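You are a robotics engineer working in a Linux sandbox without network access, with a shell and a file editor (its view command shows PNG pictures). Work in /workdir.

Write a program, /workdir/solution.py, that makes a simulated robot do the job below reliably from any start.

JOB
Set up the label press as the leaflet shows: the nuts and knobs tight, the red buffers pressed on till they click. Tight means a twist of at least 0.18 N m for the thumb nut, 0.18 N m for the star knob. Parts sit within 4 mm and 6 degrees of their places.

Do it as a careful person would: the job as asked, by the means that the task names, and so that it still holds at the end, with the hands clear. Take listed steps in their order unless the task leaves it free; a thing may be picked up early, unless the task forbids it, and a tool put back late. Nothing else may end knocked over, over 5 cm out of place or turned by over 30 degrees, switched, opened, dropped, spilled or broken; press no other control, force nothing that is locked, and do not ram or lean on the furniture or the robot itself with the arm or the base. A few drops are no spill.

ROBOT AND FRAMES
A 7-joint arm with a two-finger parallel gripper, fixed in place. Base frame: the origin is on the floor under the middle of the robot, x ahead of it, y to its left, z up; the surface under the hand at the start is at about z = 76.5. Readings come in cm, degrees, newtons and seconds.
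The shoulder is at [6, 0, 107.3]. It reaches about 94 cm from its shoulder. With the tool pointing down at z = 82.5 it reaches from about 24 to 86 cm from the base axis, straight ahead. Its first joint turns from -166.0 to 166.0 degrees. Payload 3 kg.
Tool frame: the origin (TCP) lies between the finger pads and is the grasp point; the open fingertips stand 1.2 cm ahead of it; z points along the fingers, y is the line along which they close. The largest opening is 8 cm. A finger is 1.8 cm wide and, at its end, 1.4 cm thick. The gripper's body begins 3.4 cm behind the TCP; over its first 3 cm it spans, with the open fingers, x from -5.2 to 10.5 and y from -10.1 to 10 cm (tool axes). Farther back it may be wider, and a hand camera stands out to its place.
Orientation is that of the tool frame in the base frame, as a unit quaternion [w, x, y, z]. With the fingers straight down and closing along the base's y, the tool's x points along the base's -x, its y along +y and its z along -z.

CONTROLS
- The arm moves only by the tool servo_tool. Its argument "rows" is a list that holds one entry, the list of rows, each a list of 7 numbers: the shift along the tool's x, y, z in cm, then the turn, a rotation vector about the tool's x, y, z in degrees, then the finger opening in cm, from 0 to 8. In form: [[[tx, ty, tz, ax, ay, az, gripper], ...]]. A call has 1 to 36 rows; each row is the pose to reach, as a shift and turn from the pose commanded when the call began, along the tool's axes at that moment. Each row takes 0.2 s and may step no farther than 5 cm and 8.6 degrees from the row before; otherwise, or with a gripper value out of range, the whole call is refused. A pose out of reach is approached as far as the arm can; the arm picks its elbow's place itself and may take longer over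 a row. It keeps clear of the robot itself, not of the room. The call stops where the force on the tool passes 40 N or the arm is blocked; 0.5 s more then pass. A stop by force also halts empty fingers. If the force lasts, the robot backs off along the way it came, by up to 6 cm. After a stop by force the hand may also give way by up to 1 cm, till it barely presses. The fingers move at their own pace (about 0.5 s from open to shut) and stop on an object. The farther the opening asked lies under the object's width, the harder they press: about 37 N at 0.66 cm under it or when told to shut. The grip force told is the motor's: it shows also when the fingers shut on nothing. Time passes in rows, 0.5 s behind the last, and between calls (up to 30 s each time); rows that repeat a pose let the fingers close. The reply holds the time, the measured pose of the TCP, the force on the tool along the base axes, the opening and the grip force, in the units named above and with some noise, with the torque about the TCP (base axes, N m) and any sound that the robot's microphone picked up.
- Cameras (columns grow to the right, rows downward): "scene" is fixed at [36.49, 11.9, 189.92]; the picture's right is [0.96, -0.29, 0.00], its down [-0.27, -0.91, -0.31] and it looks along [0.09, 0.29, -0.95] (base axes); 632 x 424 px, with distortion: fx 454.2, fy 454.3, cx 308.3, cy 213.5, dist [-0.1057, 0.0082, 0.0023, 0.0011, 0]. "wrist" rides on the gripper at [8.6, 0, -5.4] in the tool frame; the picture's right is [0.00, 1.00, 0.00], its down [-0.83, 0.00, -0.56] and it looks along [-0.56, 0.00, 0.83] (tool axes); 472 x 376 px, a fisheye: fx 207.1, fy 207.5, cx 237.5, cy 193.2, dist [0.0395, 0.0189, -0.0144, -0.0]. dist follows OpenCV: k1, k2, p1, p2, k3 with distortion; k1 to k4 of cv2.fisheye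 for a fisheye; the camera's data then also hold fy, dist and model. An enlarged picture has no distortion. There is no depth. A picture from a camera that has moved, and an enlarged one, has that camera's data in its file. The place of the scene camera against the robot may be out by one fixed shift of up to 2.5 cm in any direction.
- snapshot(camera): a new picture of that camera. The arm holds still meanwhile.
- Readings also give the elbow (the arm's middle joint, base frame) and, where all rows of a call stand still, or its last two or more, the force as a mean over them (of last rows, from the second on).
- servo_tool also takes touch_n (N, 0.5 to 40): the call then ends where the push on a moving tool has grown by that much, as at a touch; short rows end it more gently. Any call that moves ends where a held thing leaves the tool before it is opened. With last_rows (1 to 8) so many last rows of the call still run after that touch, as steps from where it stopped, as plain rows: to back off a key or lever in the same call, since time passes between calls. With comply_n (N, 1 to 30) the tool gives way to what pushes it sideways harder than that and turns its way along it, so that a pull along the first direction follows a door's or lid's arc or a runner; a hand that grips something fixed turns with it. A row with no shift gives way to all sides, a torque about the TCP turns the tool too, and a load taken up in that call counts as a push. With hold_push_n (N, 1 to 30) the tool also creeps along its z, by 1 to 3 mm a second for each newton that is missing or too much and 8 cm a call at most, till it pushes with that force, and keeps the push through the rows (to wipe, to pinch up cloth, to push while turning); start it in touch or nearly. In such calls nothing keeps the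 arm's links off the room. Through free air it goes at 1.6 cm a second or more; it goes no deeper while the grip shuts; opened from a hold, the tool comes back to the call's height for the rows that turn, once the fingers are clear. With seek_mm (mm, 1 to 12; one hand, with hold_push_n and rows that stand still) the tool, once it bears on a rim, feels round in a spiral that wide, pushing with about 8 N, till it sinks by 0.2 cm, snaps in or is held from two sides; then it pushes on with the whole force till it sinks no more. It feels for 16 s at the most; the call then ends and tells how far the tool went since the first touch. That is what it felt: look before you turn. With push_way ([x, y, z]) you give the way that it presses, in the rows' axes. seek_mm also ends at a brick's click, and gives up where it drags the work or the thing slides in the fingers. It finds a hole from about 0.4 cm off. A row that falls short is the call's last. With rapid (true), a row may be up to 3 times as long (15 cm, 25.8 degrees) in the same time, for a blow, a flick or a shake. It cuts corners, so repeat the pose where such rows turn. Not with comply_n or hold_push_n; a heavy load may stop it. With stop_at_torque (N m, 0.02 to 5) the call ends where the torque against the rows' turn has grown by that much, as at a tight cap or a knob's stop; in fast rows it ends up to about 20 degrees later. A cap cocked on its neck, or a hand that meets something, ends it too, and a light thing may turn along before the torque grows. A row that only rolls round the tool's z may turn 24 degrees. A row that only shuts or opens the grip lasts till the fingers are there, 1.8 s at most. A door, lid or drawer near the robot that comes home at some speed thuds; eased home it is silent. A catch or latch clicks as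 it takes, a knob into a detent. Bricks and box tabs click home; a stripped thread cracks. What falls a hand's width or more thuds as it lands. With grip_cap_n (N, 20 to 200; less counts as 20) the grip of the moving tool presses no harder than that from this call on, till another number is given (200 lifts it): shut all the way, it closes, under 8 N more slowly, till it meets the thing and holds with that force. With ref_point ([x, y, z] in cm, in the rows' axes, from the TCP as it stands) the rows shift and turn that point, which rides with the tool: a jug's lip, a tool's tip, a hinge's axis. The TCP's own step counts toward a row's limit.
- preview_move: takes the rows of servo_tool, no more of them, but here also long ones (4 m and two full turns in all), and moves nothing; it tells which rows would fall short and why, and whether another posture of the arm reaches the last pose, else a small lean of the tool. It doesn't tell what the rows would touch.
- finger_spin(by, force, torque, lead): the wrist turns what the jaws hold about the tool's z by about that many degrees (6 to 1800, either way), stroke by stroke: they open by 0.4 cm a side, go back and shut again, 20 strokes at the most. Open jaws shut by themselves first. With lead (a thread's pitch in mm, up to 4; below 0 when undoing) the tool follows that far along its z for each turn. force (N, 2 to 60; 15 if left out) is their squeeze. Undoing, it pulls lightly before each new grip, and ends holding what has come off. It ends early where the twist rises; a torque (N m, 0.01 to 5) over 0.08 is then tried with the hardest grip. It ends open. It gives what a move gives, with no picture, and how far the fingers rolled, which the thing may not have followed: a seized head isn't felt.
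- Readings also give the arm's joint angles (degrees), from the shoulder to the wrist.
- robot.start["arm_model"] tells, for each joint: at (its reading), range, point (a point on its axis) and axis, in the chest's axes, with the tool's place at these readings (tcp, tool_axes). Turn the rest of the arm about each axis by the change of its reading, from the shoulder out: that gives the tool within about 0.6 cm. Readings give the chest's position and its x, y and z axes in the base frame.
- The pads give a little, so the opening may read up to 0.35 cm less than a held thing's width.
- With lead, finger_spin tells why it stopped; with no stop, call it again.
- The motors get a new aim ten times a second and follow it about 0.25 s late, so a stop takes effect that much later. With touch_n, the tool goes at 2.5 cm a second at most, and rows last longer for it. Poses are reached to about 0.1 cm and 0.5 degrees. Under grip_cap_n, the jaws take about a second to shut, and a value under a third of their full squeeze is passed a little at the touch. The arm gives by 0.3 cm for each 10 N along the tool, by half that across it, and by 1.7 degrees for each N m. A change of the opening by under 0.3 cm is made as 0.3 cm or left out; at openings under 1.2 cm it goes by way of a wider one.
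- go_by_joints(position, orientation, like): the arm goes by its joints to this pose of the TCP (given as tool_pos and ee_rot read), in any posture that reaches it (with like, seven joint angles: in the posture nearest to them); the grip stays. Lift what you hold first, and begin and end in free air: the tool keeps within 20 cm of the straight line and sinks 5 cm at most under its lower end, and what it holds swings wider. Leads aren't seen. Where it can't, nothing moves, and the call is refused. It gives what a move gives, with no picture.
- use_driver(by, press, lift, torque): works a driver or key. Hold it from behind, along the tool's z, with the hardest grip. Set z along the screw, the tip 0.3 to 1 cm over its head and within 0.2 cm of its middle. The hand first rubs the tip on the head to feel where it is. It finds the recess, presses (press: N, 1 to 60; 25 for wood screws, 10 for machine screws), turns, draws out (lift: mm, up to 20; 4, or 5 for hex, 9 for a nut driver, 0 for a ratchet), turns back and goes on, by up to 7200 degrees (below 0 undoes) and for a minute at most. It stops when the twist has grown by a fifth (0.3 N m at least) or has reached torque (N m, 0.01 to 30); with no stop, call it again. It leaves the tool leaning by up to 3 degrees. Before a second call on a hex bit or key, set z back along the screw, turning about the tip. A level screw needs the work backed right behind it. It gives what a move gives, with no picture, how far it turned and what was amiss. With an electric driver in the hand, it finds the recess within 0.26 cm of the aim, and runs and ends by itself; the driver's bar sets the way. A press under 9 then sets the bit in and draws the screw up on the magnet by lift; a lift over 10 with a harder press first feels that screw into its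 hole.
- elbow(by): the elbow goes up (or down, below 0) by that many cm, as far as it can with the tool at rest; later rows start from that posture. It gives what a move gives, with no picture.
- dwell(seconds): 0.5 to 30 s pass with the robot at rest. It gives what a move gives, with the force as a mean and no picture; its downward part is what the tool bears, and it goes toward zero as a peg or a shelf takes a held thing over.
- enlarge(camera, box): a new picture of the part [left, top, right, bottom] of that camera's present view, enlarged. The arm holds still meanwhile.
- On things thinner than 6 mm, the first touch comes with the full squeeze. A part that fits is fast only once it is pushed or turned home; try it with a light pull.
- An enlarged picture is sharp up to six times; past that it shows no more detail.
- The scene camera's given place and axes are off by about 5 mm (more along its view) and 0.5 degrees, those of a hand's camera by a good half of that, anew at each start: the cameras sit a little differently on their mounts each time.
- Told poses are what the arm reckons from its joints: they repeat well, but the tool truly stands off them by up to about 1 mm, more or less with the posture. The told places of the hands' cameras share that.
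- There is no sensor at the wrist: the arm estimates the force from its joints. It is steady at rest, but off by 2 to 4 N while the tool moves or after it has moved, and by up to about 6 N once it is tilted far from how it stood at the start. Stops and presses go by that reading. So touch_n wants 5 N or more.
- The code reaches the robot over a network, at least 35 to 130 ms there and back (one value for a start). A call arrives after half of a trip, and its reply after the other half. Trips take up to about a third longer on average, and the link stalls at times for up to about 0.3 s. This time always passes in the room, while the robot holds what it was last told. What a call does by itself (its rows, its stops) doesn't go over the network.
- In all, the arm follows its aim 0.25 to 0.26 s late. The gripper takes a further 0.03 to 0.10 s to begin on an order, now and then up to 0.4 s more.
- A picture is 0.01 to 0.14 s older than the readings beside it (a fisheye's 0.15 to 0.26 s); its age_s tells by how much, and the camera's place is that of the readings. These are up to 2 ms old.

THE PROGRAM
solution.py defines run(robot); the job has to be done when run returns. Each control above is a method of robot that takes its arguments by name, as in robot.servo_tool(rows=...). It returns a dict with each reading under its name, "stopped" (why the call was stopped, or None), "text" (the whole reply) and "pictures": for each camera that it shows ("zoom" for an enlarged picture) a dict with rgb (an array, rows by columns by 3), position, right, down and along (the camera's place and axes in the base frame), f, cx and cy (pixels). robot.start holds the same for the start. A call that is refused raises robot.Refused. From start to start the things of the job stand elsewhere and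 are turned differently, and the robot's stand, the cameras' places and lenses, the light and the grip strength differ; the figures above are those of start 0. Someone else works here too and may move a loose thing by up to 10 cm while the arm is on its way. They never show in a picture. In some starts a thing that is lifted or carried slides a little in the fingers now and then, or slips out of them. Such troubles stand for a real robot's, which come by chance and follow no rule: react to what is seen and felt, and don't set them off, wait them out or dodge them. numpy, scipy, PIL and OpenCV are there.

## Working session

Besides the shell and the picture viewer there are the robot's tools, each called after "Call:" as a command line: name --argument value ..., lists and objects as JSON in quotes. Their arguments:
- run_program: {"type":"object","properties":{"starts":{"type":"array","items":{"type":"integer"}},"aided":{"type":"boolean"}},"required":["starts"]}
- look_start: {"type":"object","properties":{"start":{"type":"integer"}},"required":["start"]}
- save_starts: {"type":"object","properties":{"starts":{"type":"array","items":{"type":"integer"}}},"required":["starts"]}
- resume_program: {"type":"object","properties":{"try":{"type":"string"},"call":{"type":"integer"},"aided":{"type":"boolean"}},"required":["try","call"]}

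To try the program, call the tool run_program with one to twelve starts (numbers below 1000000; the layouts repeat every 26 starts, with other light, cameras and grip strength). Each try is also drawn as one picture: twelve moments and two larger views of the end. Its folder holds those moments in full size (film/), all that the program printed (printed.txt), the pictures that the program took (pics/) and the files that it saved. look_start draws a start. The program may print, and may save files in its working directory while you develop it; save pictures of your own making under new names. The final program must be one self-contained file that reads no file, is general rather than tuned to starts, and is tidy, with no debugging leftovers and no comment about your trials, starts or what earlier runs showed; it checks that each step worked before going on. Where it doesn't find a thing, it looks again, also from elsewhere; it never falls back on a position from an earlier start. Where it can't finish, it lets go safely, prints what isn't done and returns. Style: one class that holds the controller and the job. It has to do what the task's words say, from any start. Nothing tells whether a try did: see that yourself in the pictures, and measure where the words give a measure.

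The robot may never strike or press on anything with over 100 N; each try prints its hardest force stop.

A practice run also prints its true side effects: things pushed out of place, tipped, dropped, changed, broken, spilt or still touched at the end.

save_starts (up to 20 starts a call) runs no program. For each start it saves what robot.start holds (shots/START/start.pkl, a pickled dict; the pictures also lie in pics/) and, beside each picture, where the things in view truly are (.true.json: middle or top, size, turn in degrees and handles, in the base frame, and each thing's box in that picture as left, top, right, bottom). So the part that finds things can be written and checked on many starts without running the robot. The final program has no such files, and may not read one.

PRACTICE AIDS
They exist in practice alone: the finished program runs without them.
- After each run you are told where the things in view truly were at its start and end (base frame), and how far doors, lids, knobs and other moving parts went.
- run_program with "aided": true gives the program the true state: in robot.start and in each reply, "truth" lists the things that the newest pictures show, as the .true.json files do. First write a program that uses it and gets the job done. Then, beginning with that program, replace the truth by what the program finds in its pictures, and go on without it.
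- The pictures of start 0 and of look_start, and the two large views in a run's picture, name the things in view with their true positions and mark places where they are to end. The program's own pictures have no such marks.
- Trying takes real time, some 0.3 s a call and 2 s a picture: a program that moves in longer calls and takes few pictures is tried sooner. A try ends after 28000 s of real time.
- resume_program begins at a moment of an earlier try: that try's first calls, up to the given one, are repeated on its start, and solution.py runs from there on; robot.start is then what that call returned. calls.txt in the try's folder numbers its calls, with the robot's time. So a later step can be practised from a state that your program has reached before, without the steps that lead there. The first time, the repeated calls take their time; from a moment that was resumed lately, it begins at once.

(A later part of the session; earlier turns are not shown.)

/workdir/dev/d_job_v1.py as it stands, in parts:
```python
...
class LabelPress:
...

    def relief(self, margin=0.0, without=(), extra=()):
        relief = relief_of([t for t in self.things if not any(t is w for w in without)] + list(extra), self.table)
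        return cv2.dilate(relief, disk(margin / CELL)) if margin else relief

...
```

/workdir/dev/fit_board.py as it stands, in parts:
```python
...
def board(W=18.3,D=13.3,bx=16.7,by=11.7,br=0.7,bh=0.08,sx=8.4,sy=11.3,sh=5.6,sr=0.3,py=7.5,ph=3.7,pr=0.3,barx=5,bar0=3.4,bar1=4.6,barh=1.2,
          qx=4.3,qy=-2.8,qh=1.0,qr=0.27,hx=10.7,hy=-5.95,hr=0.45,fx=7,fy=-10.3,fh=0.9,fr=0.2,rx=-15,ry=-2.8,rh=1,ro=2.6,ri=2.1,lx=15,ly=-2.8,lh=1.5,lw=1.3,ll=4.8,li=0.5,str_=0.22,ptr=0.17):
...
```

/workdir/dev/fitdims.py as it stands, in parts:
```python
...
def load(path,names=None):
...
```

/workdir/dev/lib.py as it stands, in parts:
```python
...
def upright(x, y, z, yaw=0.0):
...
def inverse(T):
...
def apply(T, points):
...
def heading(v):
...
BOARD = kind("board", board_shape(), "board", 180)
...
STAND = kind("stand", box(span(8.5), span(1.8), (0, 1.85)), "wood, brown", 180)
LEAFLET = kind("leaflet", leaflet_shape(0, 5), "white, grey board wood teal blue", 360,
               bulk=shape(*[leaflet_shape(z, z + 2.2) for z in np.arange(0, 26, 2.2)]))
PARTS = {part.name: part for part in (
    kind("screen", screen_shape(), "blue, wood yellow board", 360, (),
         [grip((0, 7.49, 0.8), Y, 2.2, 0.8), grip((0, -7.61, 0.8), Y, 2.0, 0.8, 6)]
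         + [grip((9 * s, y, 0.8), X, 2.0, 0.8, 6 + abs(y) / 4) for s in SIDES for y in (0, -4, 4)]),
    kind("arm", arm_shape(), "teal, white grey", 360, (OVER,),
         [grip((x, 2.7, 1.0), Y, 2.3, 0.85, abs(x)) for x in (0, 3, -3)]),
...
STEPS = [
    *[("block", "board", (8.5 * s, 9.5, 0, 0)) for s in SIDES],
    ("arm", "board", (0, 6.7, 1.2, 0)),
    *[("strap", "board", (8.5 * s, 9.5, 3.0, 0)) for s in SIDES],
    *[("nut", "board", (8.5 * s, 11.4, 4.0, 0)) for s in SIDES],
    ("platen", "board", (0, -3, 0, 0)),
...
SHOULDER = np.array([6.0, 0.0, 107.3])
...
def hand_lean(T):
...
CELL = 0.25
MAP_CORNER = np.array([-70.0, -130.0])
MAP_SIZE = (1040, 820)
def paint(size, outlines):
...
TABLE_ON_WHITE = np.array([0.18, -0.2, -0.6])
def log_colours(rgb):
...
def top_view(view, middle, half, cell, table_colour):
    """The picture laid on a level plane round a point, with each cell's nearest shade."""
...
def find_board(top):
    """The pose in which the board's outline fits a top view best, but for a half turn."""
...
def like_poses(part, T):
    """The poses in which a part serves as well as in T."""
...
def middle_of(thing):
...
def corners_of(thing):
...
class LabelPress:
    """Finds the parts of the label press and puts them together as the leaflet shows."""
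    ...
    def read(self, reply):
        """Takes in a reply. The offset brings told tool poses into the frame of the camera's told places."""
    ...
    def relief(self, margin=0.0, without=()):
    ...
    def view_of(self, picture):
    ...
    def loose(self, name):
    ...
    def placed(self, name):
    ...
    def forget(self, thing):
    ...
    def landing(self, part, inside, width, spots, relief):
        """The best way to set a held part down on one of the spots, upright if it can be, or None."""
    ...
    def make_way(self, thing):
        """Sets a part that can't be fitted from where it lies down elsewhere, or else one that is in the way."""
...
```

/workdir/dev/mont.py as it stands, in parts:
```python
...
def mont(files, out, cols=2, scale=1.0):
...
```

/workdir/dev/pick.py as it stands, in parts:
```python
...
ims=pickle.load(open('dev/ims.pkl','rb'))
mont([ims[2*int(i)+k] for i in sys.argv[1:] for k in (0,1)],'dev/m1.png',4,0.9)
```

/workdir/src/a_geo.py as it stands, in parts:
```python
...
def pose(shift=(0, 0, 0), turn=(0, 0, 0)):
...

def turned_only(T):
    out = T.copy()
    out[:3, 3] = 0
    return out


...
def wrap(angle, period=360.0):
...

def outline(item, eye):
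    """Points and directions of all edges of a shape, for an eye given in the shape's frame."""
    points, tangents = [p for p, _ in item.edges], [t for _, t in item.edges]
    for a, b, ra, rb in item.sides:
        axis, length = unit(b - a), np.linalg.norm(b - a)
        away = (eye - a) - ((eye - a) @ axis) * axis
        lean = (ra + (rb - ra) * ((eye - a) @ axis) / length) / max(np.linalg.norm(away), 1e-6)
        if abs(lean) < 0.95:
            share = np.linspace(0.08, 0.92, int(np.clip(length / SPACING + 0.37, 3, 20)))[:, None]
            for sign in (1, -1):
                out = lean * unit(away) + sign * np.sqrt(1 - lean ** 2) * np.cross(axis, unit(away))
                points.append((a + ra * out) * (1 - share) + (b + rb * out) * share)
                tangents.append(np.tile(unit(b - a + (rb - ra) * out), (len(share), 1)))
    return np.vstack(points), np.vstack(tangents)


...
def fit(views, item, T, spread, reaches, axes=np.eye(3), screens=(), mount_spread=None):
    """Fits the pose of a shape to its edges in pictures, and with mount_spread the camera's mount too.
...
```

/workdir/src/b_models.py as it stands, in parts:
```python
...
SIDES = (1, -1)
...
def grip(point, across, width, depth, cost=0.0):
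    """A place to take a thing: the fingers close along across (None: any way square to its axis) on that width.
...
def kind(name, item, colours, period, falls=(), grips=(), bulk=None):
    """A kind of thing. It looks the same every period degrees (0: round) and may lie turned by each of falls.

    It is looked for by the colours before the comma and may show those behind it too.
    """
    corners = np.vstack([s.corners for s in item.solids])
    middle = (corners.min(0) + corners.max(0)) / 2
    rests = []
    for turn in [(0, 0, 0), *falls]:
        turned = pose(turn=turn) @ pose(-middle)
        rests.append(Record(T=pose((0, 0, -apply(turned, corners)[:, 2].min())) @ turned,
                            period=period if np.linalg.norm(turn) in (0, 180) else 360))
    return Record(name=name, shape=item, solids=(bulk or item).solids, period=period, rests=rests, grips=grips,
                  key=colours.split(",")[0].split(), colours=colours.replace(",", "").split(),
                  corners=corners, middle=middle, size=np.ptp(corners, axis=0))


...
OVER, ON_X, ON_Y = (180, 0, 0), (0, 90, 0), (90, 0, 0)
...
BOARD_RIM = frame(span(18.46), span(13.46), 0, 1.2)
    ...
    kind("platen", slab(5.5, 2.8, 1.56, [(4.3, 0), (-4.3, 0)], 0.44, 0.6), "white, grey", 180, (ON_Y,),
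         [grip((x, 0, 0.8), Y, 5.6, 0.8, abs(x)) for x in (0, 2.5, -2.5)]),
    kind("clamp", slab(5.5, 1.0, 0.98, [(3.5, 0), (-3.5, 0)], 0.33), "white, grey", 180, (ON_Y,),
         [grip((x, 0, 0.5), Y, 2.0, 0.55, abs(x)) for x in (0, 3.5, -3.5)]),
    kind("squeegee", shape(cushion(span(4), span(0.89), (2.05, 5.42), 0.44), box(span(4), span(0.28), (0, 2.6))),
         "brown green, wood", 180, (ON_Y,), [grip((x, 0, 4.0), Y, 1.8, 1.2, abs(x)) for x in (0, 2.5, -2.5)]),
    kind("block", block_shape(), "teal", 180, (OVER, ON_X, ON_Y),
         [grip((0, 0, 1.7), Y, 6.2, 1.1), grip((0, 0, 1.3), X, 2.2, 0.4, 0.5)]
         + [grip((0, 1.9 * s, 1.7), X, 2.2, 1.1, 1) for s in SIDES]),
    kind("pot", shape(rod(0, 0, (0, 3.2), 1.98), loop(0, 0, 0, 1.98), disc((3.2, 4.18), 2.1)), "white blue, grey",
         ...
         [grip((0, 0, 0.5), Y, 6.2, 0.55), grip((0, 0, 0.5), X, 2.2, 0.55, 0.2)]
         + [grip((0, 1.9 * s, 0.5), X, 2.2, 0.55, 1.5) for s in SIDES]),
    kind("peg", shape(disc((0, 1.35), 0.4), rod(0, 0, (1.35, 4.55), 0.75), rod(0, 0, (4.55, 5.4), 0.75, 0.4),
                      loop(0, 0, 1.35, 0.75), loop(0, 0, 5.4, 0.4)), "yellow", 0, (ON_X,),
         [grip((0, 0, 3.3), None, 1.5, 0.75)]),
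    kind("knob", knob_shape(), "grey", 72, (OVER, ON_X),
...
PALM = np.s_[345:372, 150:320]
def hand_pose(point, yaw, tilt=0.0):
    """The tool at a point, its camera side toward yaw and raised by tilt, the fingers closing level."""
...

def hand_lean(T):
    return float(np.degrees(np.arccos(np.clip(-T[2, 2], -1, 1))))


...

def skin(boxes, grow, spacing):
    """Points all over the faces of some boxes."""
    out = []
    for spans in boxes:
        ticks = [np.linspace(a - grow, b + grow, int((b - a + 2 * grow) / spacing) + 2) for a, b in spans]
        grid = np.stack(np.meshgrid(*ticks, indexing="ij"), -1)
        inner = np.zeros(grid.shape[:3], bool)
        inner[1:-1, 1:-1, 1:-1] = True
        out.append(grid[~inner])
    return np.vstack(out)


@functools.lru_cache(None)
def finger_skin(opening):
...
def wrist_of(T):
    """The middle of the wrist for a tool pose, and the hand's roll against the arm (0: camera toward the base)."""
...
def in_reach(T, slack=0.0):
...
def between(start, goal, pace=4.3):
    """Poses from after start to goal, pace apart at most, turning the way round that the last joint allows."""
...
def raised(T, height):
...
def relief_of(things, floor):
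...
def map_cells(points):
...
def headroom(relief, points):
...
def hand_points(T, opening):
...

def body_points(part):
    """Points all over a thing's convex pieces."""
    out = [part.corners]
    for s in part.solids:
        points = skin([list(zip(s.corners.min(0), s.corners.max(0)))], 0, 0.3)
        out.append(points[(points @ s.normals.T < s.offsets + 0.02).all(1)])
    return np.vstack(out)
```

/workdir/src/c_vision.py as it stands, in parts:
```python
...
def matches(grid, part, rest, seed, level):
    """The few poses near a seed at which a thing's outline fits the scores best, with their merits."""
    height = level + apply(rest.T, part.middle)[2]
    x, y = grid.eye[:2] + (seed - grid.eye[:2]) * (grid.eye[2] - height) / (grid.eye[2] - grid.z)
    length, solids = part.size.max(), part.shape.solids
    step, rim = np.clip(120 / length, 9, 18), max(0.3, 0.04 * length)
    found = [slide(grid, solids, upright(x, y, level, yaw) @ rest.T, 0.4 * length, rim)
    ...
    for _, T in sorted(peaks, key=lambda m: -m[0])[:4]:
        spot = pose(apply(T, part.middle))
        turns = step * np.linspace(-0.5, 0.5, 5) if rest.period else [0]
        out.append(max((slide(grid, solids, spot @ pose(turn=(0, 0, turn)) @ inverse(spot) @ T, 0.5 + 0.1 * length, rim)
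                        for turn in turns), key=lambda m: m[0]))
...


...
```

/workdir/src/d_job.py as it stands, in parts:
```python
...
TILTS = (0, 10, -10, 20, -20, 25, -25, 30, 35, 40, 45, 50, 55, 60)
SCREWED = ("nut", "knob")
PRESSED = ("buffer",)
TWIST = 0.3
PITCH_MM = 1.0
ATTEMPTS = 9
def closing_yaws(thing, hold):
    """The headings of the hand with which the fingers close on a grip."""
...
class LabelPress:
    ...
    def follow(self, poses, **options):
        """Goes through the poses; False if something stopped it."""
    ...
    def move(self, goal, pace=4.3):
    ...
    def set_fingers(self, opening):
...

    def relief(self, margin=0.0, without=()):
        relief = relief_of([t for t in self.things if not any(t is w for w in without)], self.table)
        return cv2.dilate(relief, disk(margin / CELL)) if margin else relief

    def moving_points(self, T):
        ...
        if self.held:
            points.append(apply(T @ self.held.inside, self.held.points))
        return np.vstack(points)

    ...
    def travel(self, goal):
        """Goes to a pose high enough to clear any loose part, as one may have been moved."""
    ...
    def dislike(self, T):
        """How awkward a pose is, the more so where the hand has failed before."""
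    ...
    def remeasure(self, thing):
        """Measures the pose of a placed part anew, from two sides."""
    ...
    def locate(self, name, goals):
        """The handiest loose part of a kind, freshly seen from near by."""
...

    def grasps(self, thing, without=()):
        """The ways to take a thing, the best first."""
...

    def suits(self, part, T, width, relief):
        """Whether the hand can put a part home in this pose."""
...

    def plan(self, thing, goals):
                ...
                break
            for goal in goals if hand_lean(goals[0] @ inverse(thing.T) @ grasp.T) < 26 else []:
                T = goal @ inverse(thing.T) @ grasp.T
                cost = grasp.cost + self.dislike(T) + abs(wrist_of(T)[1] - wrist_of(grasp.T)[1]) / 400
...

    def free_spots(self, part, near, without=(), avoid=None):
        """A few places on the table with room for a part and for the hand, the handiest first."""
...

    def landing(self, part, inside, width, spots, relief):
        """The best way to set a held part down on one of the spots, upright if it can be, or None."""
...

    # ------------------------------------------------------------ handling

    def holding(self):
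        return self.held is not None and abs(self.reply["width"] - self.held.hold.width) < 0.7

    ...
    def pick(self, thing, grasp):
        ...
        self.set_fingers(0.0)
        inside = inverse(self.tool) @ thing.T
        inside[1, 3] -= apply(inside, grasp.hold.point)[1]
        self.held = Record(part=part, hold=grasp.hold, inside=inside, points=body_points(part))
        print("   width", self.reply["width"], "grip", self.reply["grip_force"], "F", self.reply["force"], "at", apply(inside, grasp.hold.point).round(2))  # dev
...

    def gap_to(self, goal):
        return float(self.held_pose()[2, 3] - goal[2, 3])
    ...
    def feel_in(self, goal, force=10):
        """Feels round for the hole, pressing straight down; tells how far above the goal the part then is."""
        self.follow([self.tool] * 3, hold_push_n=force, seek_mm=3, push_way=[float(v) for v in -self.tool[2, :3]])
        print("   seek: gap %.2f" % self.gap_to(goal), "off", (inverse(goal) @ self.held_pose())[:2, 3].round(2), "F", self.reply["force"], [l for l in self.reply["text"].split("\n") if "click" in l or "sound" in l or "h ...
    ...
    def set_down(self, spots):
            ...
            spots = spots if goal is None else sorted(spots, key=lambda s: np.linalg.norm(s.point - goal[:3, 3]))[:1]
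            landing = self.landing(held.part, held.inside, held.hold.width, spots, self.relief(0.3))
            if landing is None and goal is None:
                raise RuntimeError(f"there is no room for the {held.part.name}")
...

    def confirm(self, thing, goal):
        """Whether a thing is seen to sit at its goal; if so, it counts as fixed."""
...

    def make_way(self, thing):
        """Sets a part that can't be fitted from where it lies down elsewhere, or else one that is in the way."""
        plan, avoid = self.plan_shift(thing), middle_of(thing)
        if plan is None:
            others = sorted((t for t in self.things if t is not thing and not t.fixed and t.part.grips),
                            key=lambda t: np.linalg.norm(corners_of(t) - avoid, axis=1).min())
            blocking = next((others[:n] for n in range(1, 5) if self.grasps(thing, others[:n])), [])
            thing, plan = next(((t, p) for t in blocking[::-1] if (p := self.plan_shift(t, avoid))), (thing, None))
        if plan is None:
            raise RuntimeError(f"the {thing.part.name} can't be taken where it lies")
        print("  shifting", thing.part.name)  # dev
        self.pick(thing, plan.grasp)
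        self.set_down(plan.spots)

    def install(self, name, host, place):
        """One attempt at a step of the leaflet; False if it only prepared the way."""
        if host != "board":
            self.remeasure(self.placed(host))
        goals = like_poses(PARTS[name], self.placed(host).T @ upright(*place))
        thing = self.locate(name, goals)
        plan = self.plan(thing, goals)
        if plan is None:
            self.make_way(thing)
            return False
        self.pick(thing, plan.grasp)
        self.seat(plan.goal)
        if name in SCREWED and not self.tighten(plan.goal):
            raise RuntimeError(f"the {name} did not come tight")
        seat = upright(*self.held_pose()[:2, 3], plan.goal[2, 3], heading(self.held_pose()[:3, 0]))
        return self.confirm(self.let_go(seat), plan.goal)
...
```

```bash
cd /workdir; export OMP_NUM_THREADS=1 OPENBLAS_NUM_THREADS=1; cat > dev/testplan.py <<'EOF'
"""Plans the whole job offline on true layouts."""
import sys; sys.path.insert(0,'/workdir/dev')
from util import *
import lib as S
from lib import *
np.set_printoptions(precision=1,suppress=True,linewidth=150)
def setup(s):
    class R: start=pickle.load(open(f'/workdir/shots/{s}/start.pkl','rb'))
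    job=S.LabelPress(R); job.table=74.5
    th={}
    for c in ('scene','wrist'):
        for t in json.load(open(f'/workdir/shots/{s}/pics/000_{c}.true.json'))['things']: th[(t['name'],tuple(t['centre']))]=t
    B=upright(34.6,41.7,76.5,-45)
    job.board=Record(part=BOARD,T=B,fixed=True)
    job.things=[job.board,Record(part=LEAFLET,T=B@upright(0,24.5,-2),fixed=True),Record(part=STAND,T=B@upright(31.4,15.1,-2),fixed=False,quality=1)]
    for t in th.values():
        k=t['name'].split()[-1]
        if k not in PARTS: continue
        p=PARTS[k]; T=upright(*t['centre'][:2],74.5,t['yaw'])@(p.rests[0].T if t['tilt']<45 else p.rests[-1].T)
        job.things.append(Record(part=p,T=T,fixed=False,quality=1))
    corners=np.vstack([corners_of(t) for t in job.things]); job.ground=paint(MAP_SIZE,[(corners[:,:2]-MAP_CORNER)/CELL])>0
    return job
if __name__=='__main__':
  for s in map(int,sys.argv[1:]):
    job=setup(s); out=[]; t0=time.time()
    def pick(thing,grasp):
        job.forget(thing); job.held=Record(part=thing.part,hold=grasp.hold,inside=inverse(grasp.T)@thing.T); out.append('[%s r%.0f t%.0f'%(thing.part.name,np.linalg.norm((middle_of(thing)-SHOULDER)[:2]),hand_lean(grasp.T)))
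    def set_down(spots):
        h=job.held; l=job.landing(h.part,h.inside,h.hold.width,spots,job.relief(0.3)); job.held=None
        T=upright(*apply(l.goal,h.part.middle)[:2],74.5,heading(l.goal[:3,0]))@h.part.rests[0].T
        job.things.append(Record(part=h.part,T=T,fixed=False,quality=1)); out.append('-> %s t%.0f slant%.0f]'%(apply(inverse(job.board.T),T[:3,3])[:2].round(),hand_lean(l.goal@inverse(h.inside)),np.degrees(np.arccos(min(1,l.goal[2,2])))))
    job.pick,job.set_down=pick,set_down
    import io,contextlib
    for name,host,place in STEPS:
        goals=like_poses(PARTS[name],job.placed(host).T@upright(*place))
        for k in range(4):
            if not job.loose(name): break
            plans=[(job.plan(t,goals),t) for t in job.loose(name)]
            plan,thing=min(plans,key=lambda p:p[0].cost if p[0] else 20)
            if plan:
                if plan.cost>3.5 or name=='screen': out.append('%s:%.1f(t%.0f,h%.0f)'%(name,plan.cost,hand_lean(plan.grasp.T),plan.grasp.hold.cost))
                job.forget(thing); break
            try:
                with contextlib.redirect_stdout(io.StringIO()): job.make_way(thing)
            except RuntimeError as e: out.append('!!!%s r%.1f'%(e,np.linalg.norm((middle_of(thing)-SHOULDER)[:2]))); job.forget(thing); break
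        job.things.append(Record(part=PARTS[name],T=goals[0],fixed=True))
    print(s,'%.0fs'%(time.time()-t0),' '.join(out),flush=True)
EOF
(python3 dev/testplan.py 0 1 2 3 4 5 6 7 > /tmp/a.txt 2>&1 &) ; python3 dev/testplan.py 8 9 10 11 12 13 14 15 > /tmp/b.txt 2>&1; sleep 20; cat /tmp/a.txt /tmp/b.txt; for r in runs/010_start*; do python3 -c "
import pickle,sys; sys.path.insert(0,'dev'); import numpy as np
B=pickle.load(open('$r/log.pkl','rb'))[0]; print(B[:3,3].round(1), round(np.degrees(np.arctan2(B[1,0],B[0,0])),1))"; done
```

```text
0 7s !!!the block can't be taken where it lies r75.8 [strap r88 t35 -> [-26.   6.] t35 slant0] !!!the nut can't be taken where it lies r41.5 !!!the buffer can't be taken where it lies r39.0 peg:3.6(t10,h0) screen:6.7(t0,h6) [pot r80 t60 -> [30. -3.] t60 slant0]
1 5s block:5.3(t10,h1) screen:1.2(t0,h0)
2 7s block:4.6(t20,h0) !!!the arm can't be taken where it lies r48.7 screen:5.2(t20,h0)
3 6s !!!the platen can't be taken where it lies r61.7 [buffer r82 t25 -> [30. -7.] t25 slant0] screen:6.0(t20,h0)
4 6s block:6.8(t20,h1) screen:6.6(t0,h6)
5 8s [block r87 t30 -> [32.  6.] t30 slant0] !!!the arm can't be taken where it lies r59.3 strap:5.9(t20,h0) screen:6.5(t0,h6) [pot r88 t35 -> [46.  9.] t35 slant0]
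6 9s !!!the block can't be taken where it lies r88.8 [nut r83 t10 -> [33. -1.] t10 slant0] !!!the nut can't be taken where it lies r68.7 screen:1.5(t0,h0)
7 5s screen:6.5(t0,h6)
8 9s peg:5.7(t20,h0) screen:6.5(t0,h6) !!!the clamp can't be taken where it lies r33.6 [pot r89 t40 -> [47.  9.] t40 slant0]
9 6s !!!the peg can't be taken where it lies r67.3 screen:1.2(t0,h0)
10 7s !!!the block can't be taken where it lies r71.3 !!!the platen can't be taken where it lies r61.0 screen:6.5(t0,h6) [squeegee r79 t40 -> [36.  5.] t40 slant0]
11 10s !!!the nut can't be taken where it lies r38.6 !!!the platen can't be taken where it lies r66.9 [peg r71 t0 -> [28.  8.] t0 slant0] [buffer r73 t35 -> [36. -3.] t35 slant0] screen:6.1(t20,h0) !!!the clamp can't be taken where it lies r42.6 pot:4.8(t20,h0)
12 9s !!!the platen can't be taken where it lies r67.9 [peg r74 t40 -> [28.  8.] t40 slant0] screen:6.5(t0,h6) !!!the clamp can't be taken where it lies r45.9 [pot r89 t45 -> [32.  6.] t45 slant0]
13 6s [nut r71 t35 -> [39.  5.] t35 slant0] screen:6.5(t0,h6) [squeegee r81 t55 -> [36.  5.] t55 slant0]
14 8s !!!the nut can't be taken where it lies r73.6 [nut r56 t10 -> [ 41. -11.] t10 slant0] screen:7.7(t0,h7) clamp:4.2(t0,h4)
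15 6s !!!the platen can't be taken where it lies r62.9 screen:0.8(t0,h0) !!!the squeegee can't be taken where it lies r87.1
[45.  38.2 76.4] -45.0
[38.  38.2 76.3] -45.2
[34.8 41.7 76.4] -44.9
[48.9 34.7 76.4] -45.4
[41.6 34.6 76.3] -45.0
[45.4 31.2 76.4] -45.5
[34.6 41.8 76.4] -44.9
```

```bash
cd /workdir; export OMP_NUM_THREADS=1 OPENBLAS_NUM_THREADS=1; python3 - <<'EOF'
p='dev/testplan.py'; s=open(p).read()
s=s.replace("    B=upright(34.6,41.7,76.5,-45)\n","""    v=job.view_of(R.start['pictures']['wrist']); tc=np.median(log_colours(v.rgb[PALM].reshape(-1,3)),0)+TABLE_ON_WHITE
    m,B=find_board(top_view(v,(*job.tool[:2,3],76.5),70,0.5,tc)); B=fit([v],BOARD_RIM,B,(1,1,0,0,0,3),(1.5,1,.6,.3)).T
    B=upright(*B[:3,3],wrap(heading(B[:3,0])+45,180)-45); job.note='m%.1f %s %.0f'%(m,B[:2,3],heading(B[:3,0]))
""")
s=s.replace("print(s,'%.0fs'%(time.time()-t0),","print(s,job.note,'%.0fs'%(time.time()-t0),")
open(p,'w').write(s)
EOF
(python3 dev/testplan.py 0 1 2 3 4 5 6 7 > /tmp/a.txt 2>&1 &) ; python3 dev/testplan.py 8 9 10 11 12 13 14 15 > /tmp/b.txt 2>&1; sleep 10; cat /tmp/a.txt /tmp/b.txt
```

```text
0 m0.8 [37.9 45.2] -45 4s block:4.8(t10,h0) [strap r88 t35 -> [-26.  -4.] t35 slant0] screen:6.7(t0,h6)
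1 m0.5 [34.9 41. ] -45 6s block:5.3(t10,h1) screen:2.7(t0,h0)
2 m0.8 [41.5 34.4] -45 6s block:5.5(t20,h0) [block r73 t35 -> [34. -3.] t35 slant0] screen:6.5(t20,h0)
3 m0.8 [35.  41.7] -46 5s !!!the platen can't be taken where it lies r61.7 [buffer r82 t25 -> [30. -7.] t25 slant0] screen:6.8(t0,h6)
4 m0.8 [38.1 38. ] -45 5s block:7.1(t20,h1) strap:3.8(t0,h2) screen:6.6(t0,h6) squeegee:10.0(t25,h2)
5 m0.8 [48.8 34.2] -45 7s [block r87 t30 -> [31. -4.] t30 slant0] strap:6.0(t20,h0) !!!the platen can't be taken where it lies r71.5 screen:6.6(t0,h6) [pot r88 t55 -> [30.  5.] t55 slant0]
6 m0.6 [41.1 34.3] -45 8s !!!the block can't be taken where it lies r88.8 [nut r83 t10 -> [ 32. -10.] t10 slant0] [nut r69 t10 -> [ 32. -10.] t10 slant0] screen:3.0(t0,h0)
7 m0.8 [34.3 34.6] -45 5s !!!the block can't be taken where it lies r68.1 screen:6.5(t0,h6)
8 m0.7 [45.1 30.6] -45 4s peg:6.2(t20,h0) screen:2.1(t0,h0) [pot r89 t40 -> [30.  6.] t40 slant0]
9 m0.8 [34.7 41.6] -45 3s !!!the peg can't be taken where it lies r67.3 screen:1.2(t0,h0)
10 m0.3 [34.4 42. ] -45 4s !!!the block can't be taken where it lies r71.3 !!!the platen can't be taken where it lies r61.0 screen:6.5(t0,h6) [squeegee r79 t45 -> [38.  5.] t45 slant0]
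11 m0.9 [41.5 41.5] -45 4s buffer:4.0(t10,h0) screen:5.9(t20,h0) pot:6.1(t25,h0)
12 m0.9 [45.  38.3] -45 5s screen:6.5(t0,h6) [pot r89 t45 -> [30. -8.] t45 slant0]
13 m0.3 [34.7 41.6] -45 5s [nut r71 t10 -> [39.  6.] t10 slant0] screen:6.5(t0,h6) [squeegee r81 t55 -> [36.  4.] t55 slant0]
14 m0.9 [41.6 34.7] -45 7s block:3.7(t10,h0) !!!the nut can't be taken where it lies r73.6 [nut r56 t10 -> [ 31. -11.] t10 slant0] screen:5.4(t20,h0)
15 m0.5 [37.8 37.5] -45 6s !!!the platen can't be taken where it lies r62.9 peg:3.5(t10,h0) screen:2.3(t0,h0) !!!the squeegee can't be taken where it lies r87.1
```

```bash
cd /workdir; export OMP_NUM_THREADS=1 OPENBLAS_NUM_THREADS=1; cat > dev/maps.py <<'EOF'
import sys; sys.path.insert(0,'/workdir/dev')
from testplan import *
def drawmap(job,title,k=5.5):
    im=np.full((int(62*k),int(116*k),3),255,np.uint8); Bi=inverse(job.board.T)
    px=lambda P:(np.column_stack([(apply(Bi,P)[:,0]+56)*k,(42-apply(Bi,P)[:,1])*k])).astype(np.int32)
    for t in job.things:
        for s in t.part.solids[:3]: cv2.polylines(im,[cv2.convexHull(px(apply(t.T,s.corners)))],True,(0,0,0) if not t.fixed else (160,160,160),1)
        if not t.fixed: cv2.putText(im,t.part.name[:3],tuple(px(middle_of(t)[None])[0].tolist()),0,0.35,(0,0,255),1)
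    for r in (80,88): cv2.polylines(im,[px(np.array([SHOULDER+r*np.array([np.cos(a),np.sin(a),0]) for a in np.linspace(-1,2.5,80)]))],False,(255,150,0),1)
    cv2.putText(im,title,(4,14),0,0.5,(0,0,0),1); return im
if __name__=='__main__':
    mont([drawmap(setup(int(s)),s) for s in sys.argv[1:]],'dev/m1.png',2)
EOF
python3 dev/maps.py 3 5 6 7 9 10 14 15
```

```text
(no output)
```

View /workdir/dev/m1.png

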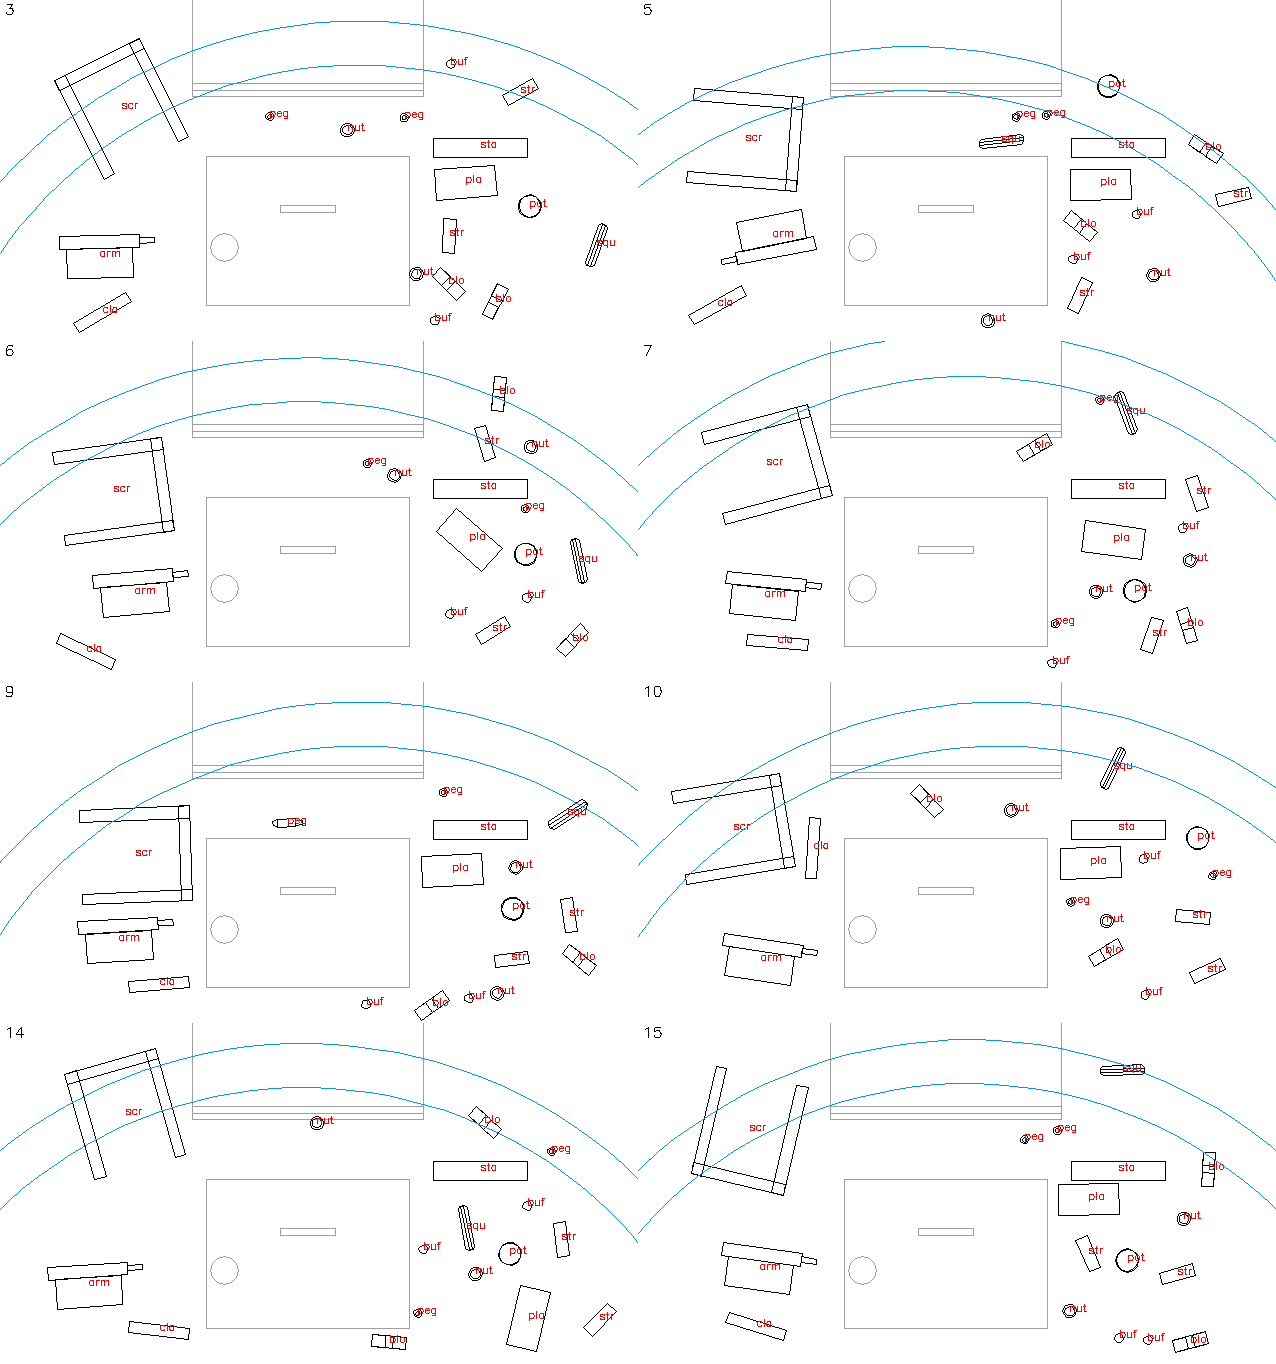

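```bash
cd /workdir; export OMP_NUM_THREADS=1 OPENBLAS_NUM_THREADS=1; python3 - <<'EOF'
p='/workdir/src/b_models.py'; s=open(p).read()
s=s.replace('''[grip((x, 0, 0.8), Y, 5.6, 0.8, abs(x)) for x in (0, 2.5, -2.5)]''','''[grip((x, 0, 0.8), Y, 5.6, 0.8, abs(x)) for x in (0, 2.5, -2.5, 4.6, -4.6)]''')
s=s.replace('''[grip((x, 0, 0.5), Y, 2.0, 0.55, abs(x)) for x in (0, 3.5, -3.5)]''','''[grip((x, 0, 0.5), Y, 2.0, 0.55, abs(x)) for x in (0, 3, -3, 4.8, -4.8)]''')
s=s.replace('''"brown green, wood", 180, (ON_Y,), [grip((x, 0, 4.0), Y, 1.8, 1.2, abs(x)) for x in (0, 2.5, -2.5)]),''','''"brown green, wood", 180, (ON_Y,), [grip((x, 0, 4.0), Y, 1.8, 1.2, abs(x)) for x in (0, 1.5, -1.5, 3, -3)]),''')
s=s.replace('''+ [grip((0, 1.9 * s, 1.7), X, 2.2, 1.1, 1) for s in SIDES]),''','''+ [grip((0, y * s, 1.7), X, 2.2, 1.1, cost) for s in SIDES for y, cost in ((1.9, 1), (2.9, 7))]),''')
s=s.replace('''+ [grip((0, 1.9 * s, 0.5), X, 2.2, 0.55, 1.5) for s in SIDES]),''','''+ [grip((0, y * s, 0.5), X, 2.2, 0.55, cost) for s in SIDES for y, cost in ((1.9, 1.5), (2.9, 7))]),''')
s=s.replace('''         [grip((0, 0, 3.3), None, 1.5, 0.75)]),''','''         [grip((0, 0, 3.3), None, 1.5, 0.75), grip((0, 0, 4.2), None, 1.5, 0.75, 2)]),''')
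s=s.replace('''    return Record(name=name, shape=item, solids=(bulk or item).solids, period=period, rests=rests, grips=grips,
                  key=colours.split(",")[0].split(), colours=colours.replace(",", "").split(),
                  corners=corners, middle=middle, size=np.ptp(corners, axis=0))''','''    return Record(name=name, shape=item, solids=(bulk or item).solids, period=period, rests=rests, grips=grips,
                  key=colours.split(",")[0].split(), colours=colours.replace(",", "").split(), corners=corners,
                  middle=middle, size=np.ptp(corners, axis=0), points=body_points(item) if grips else None)''')
i=s.index("def skin(boxes"); j=s.index("@functools.lru_cache")
skin=s[i:j]; s=s[:i]+s[j:]
s=s[:s.index("def body_points")].rstrip()+"\n"
open(p,'w').write(s)
p='/workdir/src/a_geo.py'; s=open(p).read()
s=s.replace("def outline(item, eye):", skin+'''def body_points(item):
    """Points all over a shape's convex pieces."""
    out = []
    for s in item.solids:
        points = skin([list(zip(s.corners.min(0), s.corners.max(0)))], 0, 0.3)
        out += [s.corners, points[(points @ s.normals.T < s.offsets + 0.02).all(1)]]
    return np.vstack(out)


def outline(item, eye):''')
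s=s.replace('''def turned_only(T):''','''def about(point, turn):
    """The motion that turns things about a point."""
    return pose(point, turn) @ pose(-np.asarray(point))


def turned_only(T):''')
open(p,'w').write(s)
p='/workdir/src/c_vision.py'; s=open(p).read()
s=s.replace('''        spot = pose(apply(T, part.middle))
''','').replace("spot @ pose(turn=(0, 0, turn)) @ inverse(spot) @ T","about(apply(T, part.middle), turn * Z) @ T")
open(p,'w').write(s)

p='/workdir/src/d_job.py'; s=open(p).read()
s=s.replace("self.held.points","self.held.part.points").replace(", points=body_points(part)","")
s=s.replace('''    def relief(self, margin=0.0, without=()):
        relief = relief_of([t for t in self.things if not any(t is w for w in without)], self.table)''','''    def relief(self, margin=0.0, without=(), extra=()):
        relief = relief_of([t for t in self.things if not any(t is w for w in without)] + list(extra), self.table)''')
i=s.index("    def grasps("); j=s.index("    def suits(")
s=s[:i]+'''    def grasps(self, thing, without=(), extra=()):
        """The ways to take a thing, the best first. A skewed grasp turns the thing as the fingers shut."""
        relief, others = self.relief(0, without, extra), self.relief(0, [thing, *without], extra)
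        roomy, out = np.maximum(relief, self.relief(0.6, [thing, *without], extra)), []
        for (spare, skew, penalty), hold in itertools.product(STYLES, thing.part.grips):
            point = apply(thing.T, hold.point)
            after = about(point, skew * Z) @ thing.T
            if any(grasp.cost < penalty + hold.cost - 6 for grasp in out) or skew and (
                    hold.across is None or hold.width > 2.5 or headroom(others, apply(after, thing.part.points)) < -0.2):
                continue
            opening = min(8.0, (hold.width + 1.9 * abs(np.sin(np.radians(skew)))) / np.cos(np.radians(skew)) + spare)
            for yaw, tilt in itertools.product(closing_yaws(thing, hold), TILTS):
                T = hand_pose(point, yaw + skew, tilt)
                if not in_reach(raised(T, 0.5)):
                    continue
                points = hand_points(T, opening)
                least = max(0.0, 0.08 - headroom(relief, points))
                most = point[2] + hold.depth - 0.7 - apply(T, finger_skin(round(opening, 1)))[:, 2].min()
                for lift in np.arange(least, min(most, least + 1.0), 0.3):
                    cost = penalty + hold.cost + self.dislike(T) + 0.8 * lift + 1.5 * (headroom(roomy, points) < -lift)
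                    out.append(Record(T=raised(T, lift), inside=inverse(raised(T, lift)) @ after, hold=hold,
                                      opening=opening, skew=skew, cost=cost))
        return sorted(out, key=lambda grasp: grasp.cost)

    def ease(self, thing, without=(), extra=()):
        """The cost of the best way to take a thing."""
        return min((grasp.cost for grasp in self.grasps(thing, without, extra)), default=40)

'''+s[j:]
s=s.replace('''SCREWED = ("nut"''','''STYLES = [(1.4, 0, 0), (0.7, 0, 4)] + [(1.6, skew * s, 8 + skew / 5) for skew in (15, 30, 40) for s in SIDES]
SCREWED = ("nut"''')
s=s.replace('''            for goal in goals if hand_lean(goals[0] @ inverse(thing.T) @ grasp.T) < 26 else []:
                T = goal @ inverse(thing.T) @ grasp.T''','''            for goal in goals if not grasp.skew and hand_lean(goals[0] @ inverse(grasp.inside)) < 26 else []:
                T = goal @ inverse(grasp.inside)''')
i=s.index("    def landing("); j=s.index("    # ------------------------------------------------------------ handling")
s=s[:i]+'''    def landing(self, part, inside, width, spots, relief, as_taken):
        """The best way to set a held part down on one of the spots, or None.

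        It is stood upright, or at a slant from which it falls upright. Failing that, a part that is upside down
        is laid on its side, or the part is put down with the hand tilted as it was taken.
        """
        level = heading((-inside[2, 2], inside[0, 2]))
        base = part.corners[part.corners[:, 2] < 0.01]
        tipping = heading((part.middle[2], np.ptp(base[:, :2], axis=0).min() / 2))
        tilts = [(level - np.sign(level) * slant, slant / 4) for slant in range(0, int(min(0.7 * tipping, 45)) + 1, 5)]
        if abs(level) > 120:
            tilts += [(level - np.sign(level) * (90 + slant), 15 + slant / 4) for slant in range(0, 21, 5)]
        best = None
        for (tilt, penalty), spot, yaw in itertools.product([*tilts, (as_taken, 40)], spots, range(0, 360, 30)):
            if -35 < tilt < 95 and not (best and penalty + spot.cost > best.cost):
                goal = hand_pose((0, 0, 0), yaw, tilt) @ inside
                goal[:3, 3] += spot.point - (*apply(goal, part.middle)[:2], apply(goal, part.corners)[:, 2].min())
                T = goal @ inverse(inside)
                askew = abs(wrap(yaw - heading(spot.point - SHOULDER))) * max(tilt, 0) / 2000
                cost = penalty + spot.cost + self.dislike(T) + askew + abs(wrist_of(T)[1] - 90) / 300
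                if not (best and cost > best.cost) and in_reach(T):
                    if headroom(relief, hand_points(T, min(8.0, width + 1.0))) > -0.05:
                        best = Record(goal=goal, cost=cost)
        return best

    def plan_shift(self, thing, avoid=None):
        """The best grasp with which a thing can be set down on a free spot, or None."""
        spots = self.free_spots(thing.part, middle_of(thing), [thing], avoid)
        relief, best, tried = self.relief(0.3, without=[thing]), None, set()
        for grasp in self.grasps(thing) if spots else []:
            way = (*grasp.inside[:3, 2].round(1), *apply(grasp.inside, thing.part.middle).round(1)[[0, 2]])
            if way not in tried and not (best and grasp.cost + spots[0].cost > best.cost):
                tried.add(way)
                landing = self.landing(thing.part, grasp.inside, grasp.hold.width, spots, relief, hand_tilt(grasp.T))
                if landing and not (best and grasp.cost + landing.cost > best.cost):
                    best = Record(grasp=grasp, spots=spots, cost=grasp.cost + landing.cost)
        return best

    def plan_drag(self, thing):
        """A way to slide a thing into the open with the shut fingertips on its top, or None."""
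        relief, own = self.relief(without=[thing]), relief_of([thing], self.table)
        roomy, points = self.relief(0.4, without=[thing]), apply(thing.T, thing.part.points)
        hands = []
        for hold, yaw, tilt in itertools.product(thing.part.grips, range(0, 360, 15), (0, 15, -15, 30, 42)):
            point = apply(thing.T, hold.point)
            T = hand_pose((*point[:2], own[map_cells(point)]), yaw, tilt)
            T = pose(T[:3, 3] - apply(T, (-0.9 * np.sign(tilt), 0, 1.2))) @ T
            if in_reach(T) and headroom(np.maximum(roomy, own), hand_points(T, 0.0)) > -0.2:
                hands.append((self.dislike(T) + np.linalg.norm((point - middle_of(thing))[:2]), T))
        best = None
        for length, way in itertools.product((3, 6, 10), range(0, 360, 30)):
            shifts = np.arange(1, length + 1)[:, None] * upright(0, 0, 0, way)[:3, 0]
            if self.ground[map_cells(middle_of(thing) + shifts[-1])] and all(
                    headroom(relief, points + shift) > -0.2 for shift in shifts):
                cost = self.ease(Record(part=thing.part, T=pose(shifts[-1]) @ thing.T), [thing]) + length / 3
                for effort, T in sorted(hands, key=lambda hand: hand[0]):
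                    if cost + effort > (best.cost if best else 35):
                        break
                    if all(in_reach(pose(s) @ T) and headroom(roomy, hand_points(T, 0.0) + s) > 0.1 for s in shifts):
                        best = Record(T=T, shift=shifts[-1], cost=cost + effort)
        return best

    def boxed_in(self, part, goal):
        """The loose things that would be hard to take with a part at its goal."""
        loose, placed = [t for t in self.things if not t.fixed and t.part.grips], [Record(part=part, T=goal)]
        near = [t for t in loose if t.quality > 0.7 and np.linalg.norm(middle_of(t) - goal[:3, 3]) < 24]
        return [t for t in near if self.ease(t, [o for o in loose if o is not t], placed)
                > max(8, self.ease(t, [o for o in loose if o is not t]) + 2)]

'''+s[j:]
s=s.replace("return self.held is not None and abs(self.reply[\"width\"] - self.held.hold.width) < 0.7","return self.held is not None and self.reply[\"width\"] > self.held.hold.width - 0.7")
s=s.replace('''        inside = inverse(self.tool) @ thing.T
        inside[1, 3] -= apply(inside, grasp.hold.point)[1]
        self.held = Record(part=part, hold=grasp.hold, inside=inside)''','''        inside = inverse(self.tool) @ about(apply(thing.T, grasp.hold.point), grasp.skew * Z) @ thing.T
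        inside[1, 3] -= apply(inside, grasp.hold.point)[1]
        self.held = Record(part=part, hold=grasp.hold, inside=inside, tilt=hand_tilt(goal))''')
s=s.replace("spots, self.relief(0.3))\n","spots, self.relief(0.3), held.tilt)\n")
s=s.replace('''    def confirm(self, thing, goal):''','''    def drag(self, thing, plan):
        """Slides a thing over the table under the shut fingertips."""
        self.set_fingers(0.0)
        self.travel(raised(plan.T, 1.0))
        if self.follow(between(self.tool, raised(plan.T, -0.8), 0.2), touch_n=6):
            raise RuntimeError(f"the {thing.part.name} is not where it was")
        self.follow(between(self.tool, pose(plan.shift) @ self.tool, 0.4), hold_push_n=7, push_way=self.downward())
        print("   dragged", plan.shift.round(1), self.reply["force"])  # dev
        thing.T, thing.quality = pose(plan.shift) @ thing.T, 0.6
        self.shunned.append(plan.T)
        self.move(raised(self.tool, 4), 1.0)
        self.set_fingers(8.0)

    def confirm(self, thing, goal):''')
s=s.replace("push_way=[float(v) for v in -self.tool[2, :3]])","push_way=self.downward())")
s=s.replace('''    def gap_to(self, goal):''','''    def downward(self):
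        return [float(v) for v in -self.tool[2, :3]]

    def gap_to(self, goal):''')
i=s.index("    def make_way("); j=s.index("        thing = self.locate(name, goals)")
s=s[:i]+'''    def make_way(self, thing):
        """Moves a part that can't be fitted from where it lies, or else one that is in its way."""
        name, middle = thing.part.name, middle_of(thing)
        plan = self.plan_shift(thing)
        if plan is None:
            others = sorted((t for t in self.things if t is not thing and not t.fixed and t.part.grips),
                            key=lambda t: np.linalg.norm(corners_of(t) - middle, axis=1).min())
            blocking = next((others[:n] for n in range(1, 5) if self.ease(thing, others[:n]) < 15), [])
            thing, plan = next(((t, p) for t in blocking[::-1] if (p := self.plan_shift(t, middle))), (thing, None))
        if plan:
            print("  shifting", thing.part.name)  # dev
            self.pick(thing, plan.grasp)
            self.set_down(plan.spots)
        elif name not in TIPPY and (plan := self.plan_drag(thing)):
            self.drag(thing, plan)
        else:
            raise RuntimeError(f"the {name} can't be taken where it lies")

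    def install(self, name, host, place):
        """One attempt at a step of the leaflet; False if it only prepared the way."""
        if host != "board":
            self.remeasure(self.placed(host))
        goals = like_poses(PARTS[name], self.placed(host).T @ upright(*place))
        for other in self.boxed_in(PARTS[name], goals[0]):
            if other.part.name != name or len(self.loose(name)) > 1:
                other.quality = 0.7
                self.make_way(other)
                return False
'''+s[j:]
s=s.replace('''PRESSED = ("buffer",)
''','''PRESSED = ("buffer",)
TIPPY = ("peg", "squeegee")
''')
open(p,'w').write(s)
p='/workdir/src/b_models.py'; s=open(p).read()
s=s.replace('''def hand_lean(T):''','''def hand_tilt(T):
    return heading((-T[2, 2], T[2, 0]))


def hand_lean(T):''')
open(p,'w').write(s)

p='dev/testplan.py'; s=open(p).read()
s=s.replace("inside=inverse(grasp.T)@thing.T); out.append('[%s r%.0f t%.0f'%(thing.part.name,np.linalg.norm((middle_of(thing)-SHOULDER)[:2]),hand_lean(grasp.T)))","inside=grasp.inside,tilt=hand_tilt(grasp.T)); out.append('[%s r%.0f t%.0f sk%d c%.0f'%(thing.part.name,np.linalg.norm((middle_of(thing)-SHOULDER)[:2]),hand_tilt(grasp.T),grasp.skew,grasp.cost))")
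s=s.replace("job.relief(0.3)); job.held=None","job.relief(0.3),h.tilt); job.held=None")
s=s.replace("@h.part.rests[0].T\n","@h.part.rests[0].T if l.goal[2,2]>0.7 else l.goal\n")
s=s.replace("    job.pick,job.set_down=pick,set_down","    def drag(thing,plan): thing.T=pose(plan.shift)@thing.T; out.append('{drag %s %s t%.0f}'%(thing.part.name,plan.shift[:2],hand_tilt(plan.T)))\n    job.pick,job.set_down,job.drag=pick,set_down,drag")
s=s.replace("            plans=[","            bx=[o for o in job.boxed_in(PARTS[name],goals[0]) if o.part.name!=name or len(job.loose(name))>1]\n            if bx: out.append('early@'+name); job.make_way(bx[0]); continue\n            plans=[")
s=s.replace("range(4)","range(6)")
open(p,'w').write(s)
EOF
python3 dev/build.py; (python3 dev/testplan.py 0 1 2 3 4 5 6 7 > /tmp/a.txt 2>&1; echo done >> /tmp/a.txt) & python3 dev/testplan.py 8 9 10 11 12 13 14 15 > /tmp/b.txt 2>&1; wait; cat /tmp/a.txt /tmp/b.txt | grep -v shifting
```

```text
0 m0.8 [37.9 45.2] -45 36s block:4.8(t10,h0) strap:13.9(t25,h7) screen:6.7(t0,h6)
1 m0.5 [34.9 41. ] -45 23s block:5.3(t10,h1) screen:2.7(t0,h0)
2 m0.8 [41.5 34.4] -45 19s block:5.5(t20,h0) block:13.6(t25,h7) screen:6.5(t20,h0)
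3 m0.8 [35.  41.7] -46 35s {drag platen [-0. -3.] t0} [buffer r82 t-25 sk0 c5 -> [27.  8.] t25 slant0] screen:6.8(t0,h6)
4 m0.8 [38.1 38. ] -45 14s block:7.1(t20,h1) strap:3.8(t0,h2) screen:6.6(t0,h6) squeegee:9.4(t20,h3)
5 m0.8 [48.8 34.2] -45 31s [block r87 t30 sk0 c4 -> [31. -4.] t30 slant0] strap:6.0(t20,h0) {drag platen [-2.6 -1.5] t0} screen:6.6(t0,h6) [pot r88 t55 sk0 c7 -> [30.  5.] t55 slant0]
6 m0.6 [41.1 34.3] -45 28s block:13.6(t25,h7) [nut r83 t-10 sk0 c2 -> [ 32. -10.] t10 slant0] [nut r69 t-10 sk0 c3 -> [ 32. -10.] t10 slant0] screen:3.0(t0,h0)
7 m0.8 [34.3 34.6] -45 32s {drag block [-1.5 -2.6] t0} screen:6.5(t0,h6)
done
8 m0.7 [45.1 30.6] -45 25s peg:6.2(t20,h0) screen:2.1(t0,h0) [pot r89 t40 sk0 c5 -> [30.  6.] t40 slant0]
9 m0.8 [34.7 41.6] -45 19s !!!the peg can't be taken where it lies r67.3 screen:1.2(t0,h0)
10 m0.3 [34.4 42. ] -45 45s [block r71 t0 sk-15 c14 -> [36. -7.] t0 slant0] [peg r53 t0 sk0 c0 -> [30. -7.] t0 slant0] platen:7.1(t0,h5) screen:6.5(t0,h6) [squeegee r79 t35 sk0 c9 -> [38.  5.] t35 slant0]
11 m0.9 [41.5 41.5] -45 26s buffer:4.0(t10,h0) screen:5.9(t20,h0) pot:6.1(t25,h0)
12 m0.9 [45.  38.3] -45 26s screen:6.5(t0,h6) [pot r89 t45 sk0 c6 -> [30. -8.] t45 slant0]
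13 m0.3 [34.7 41.6] -45 32s [nut r71 t-10 sk0 c3 -> [39.  6.] t10 slant0] screen:6.5(t0,h6) [squeegee r81 t45 sk0 c10 -> [36.  4.] t45 slant0]
14 m0.9 [41.6 34.7] -45 36s block:3.7(t10,h0) !!!the nut can't be taken where it lies r73.6 [nut r56 t-10 sk0 c1 -> [ 49. -10.] t10 slant0] screen:5.4(t20,h0)
15 m0.5 [37.8 37.5] -45 21s platen:7.1(t0,h5) peg:3.5(t10,h0) screen:2.3(t0,h0) !!!the squeegee can't be taken where it lies r87.1
```

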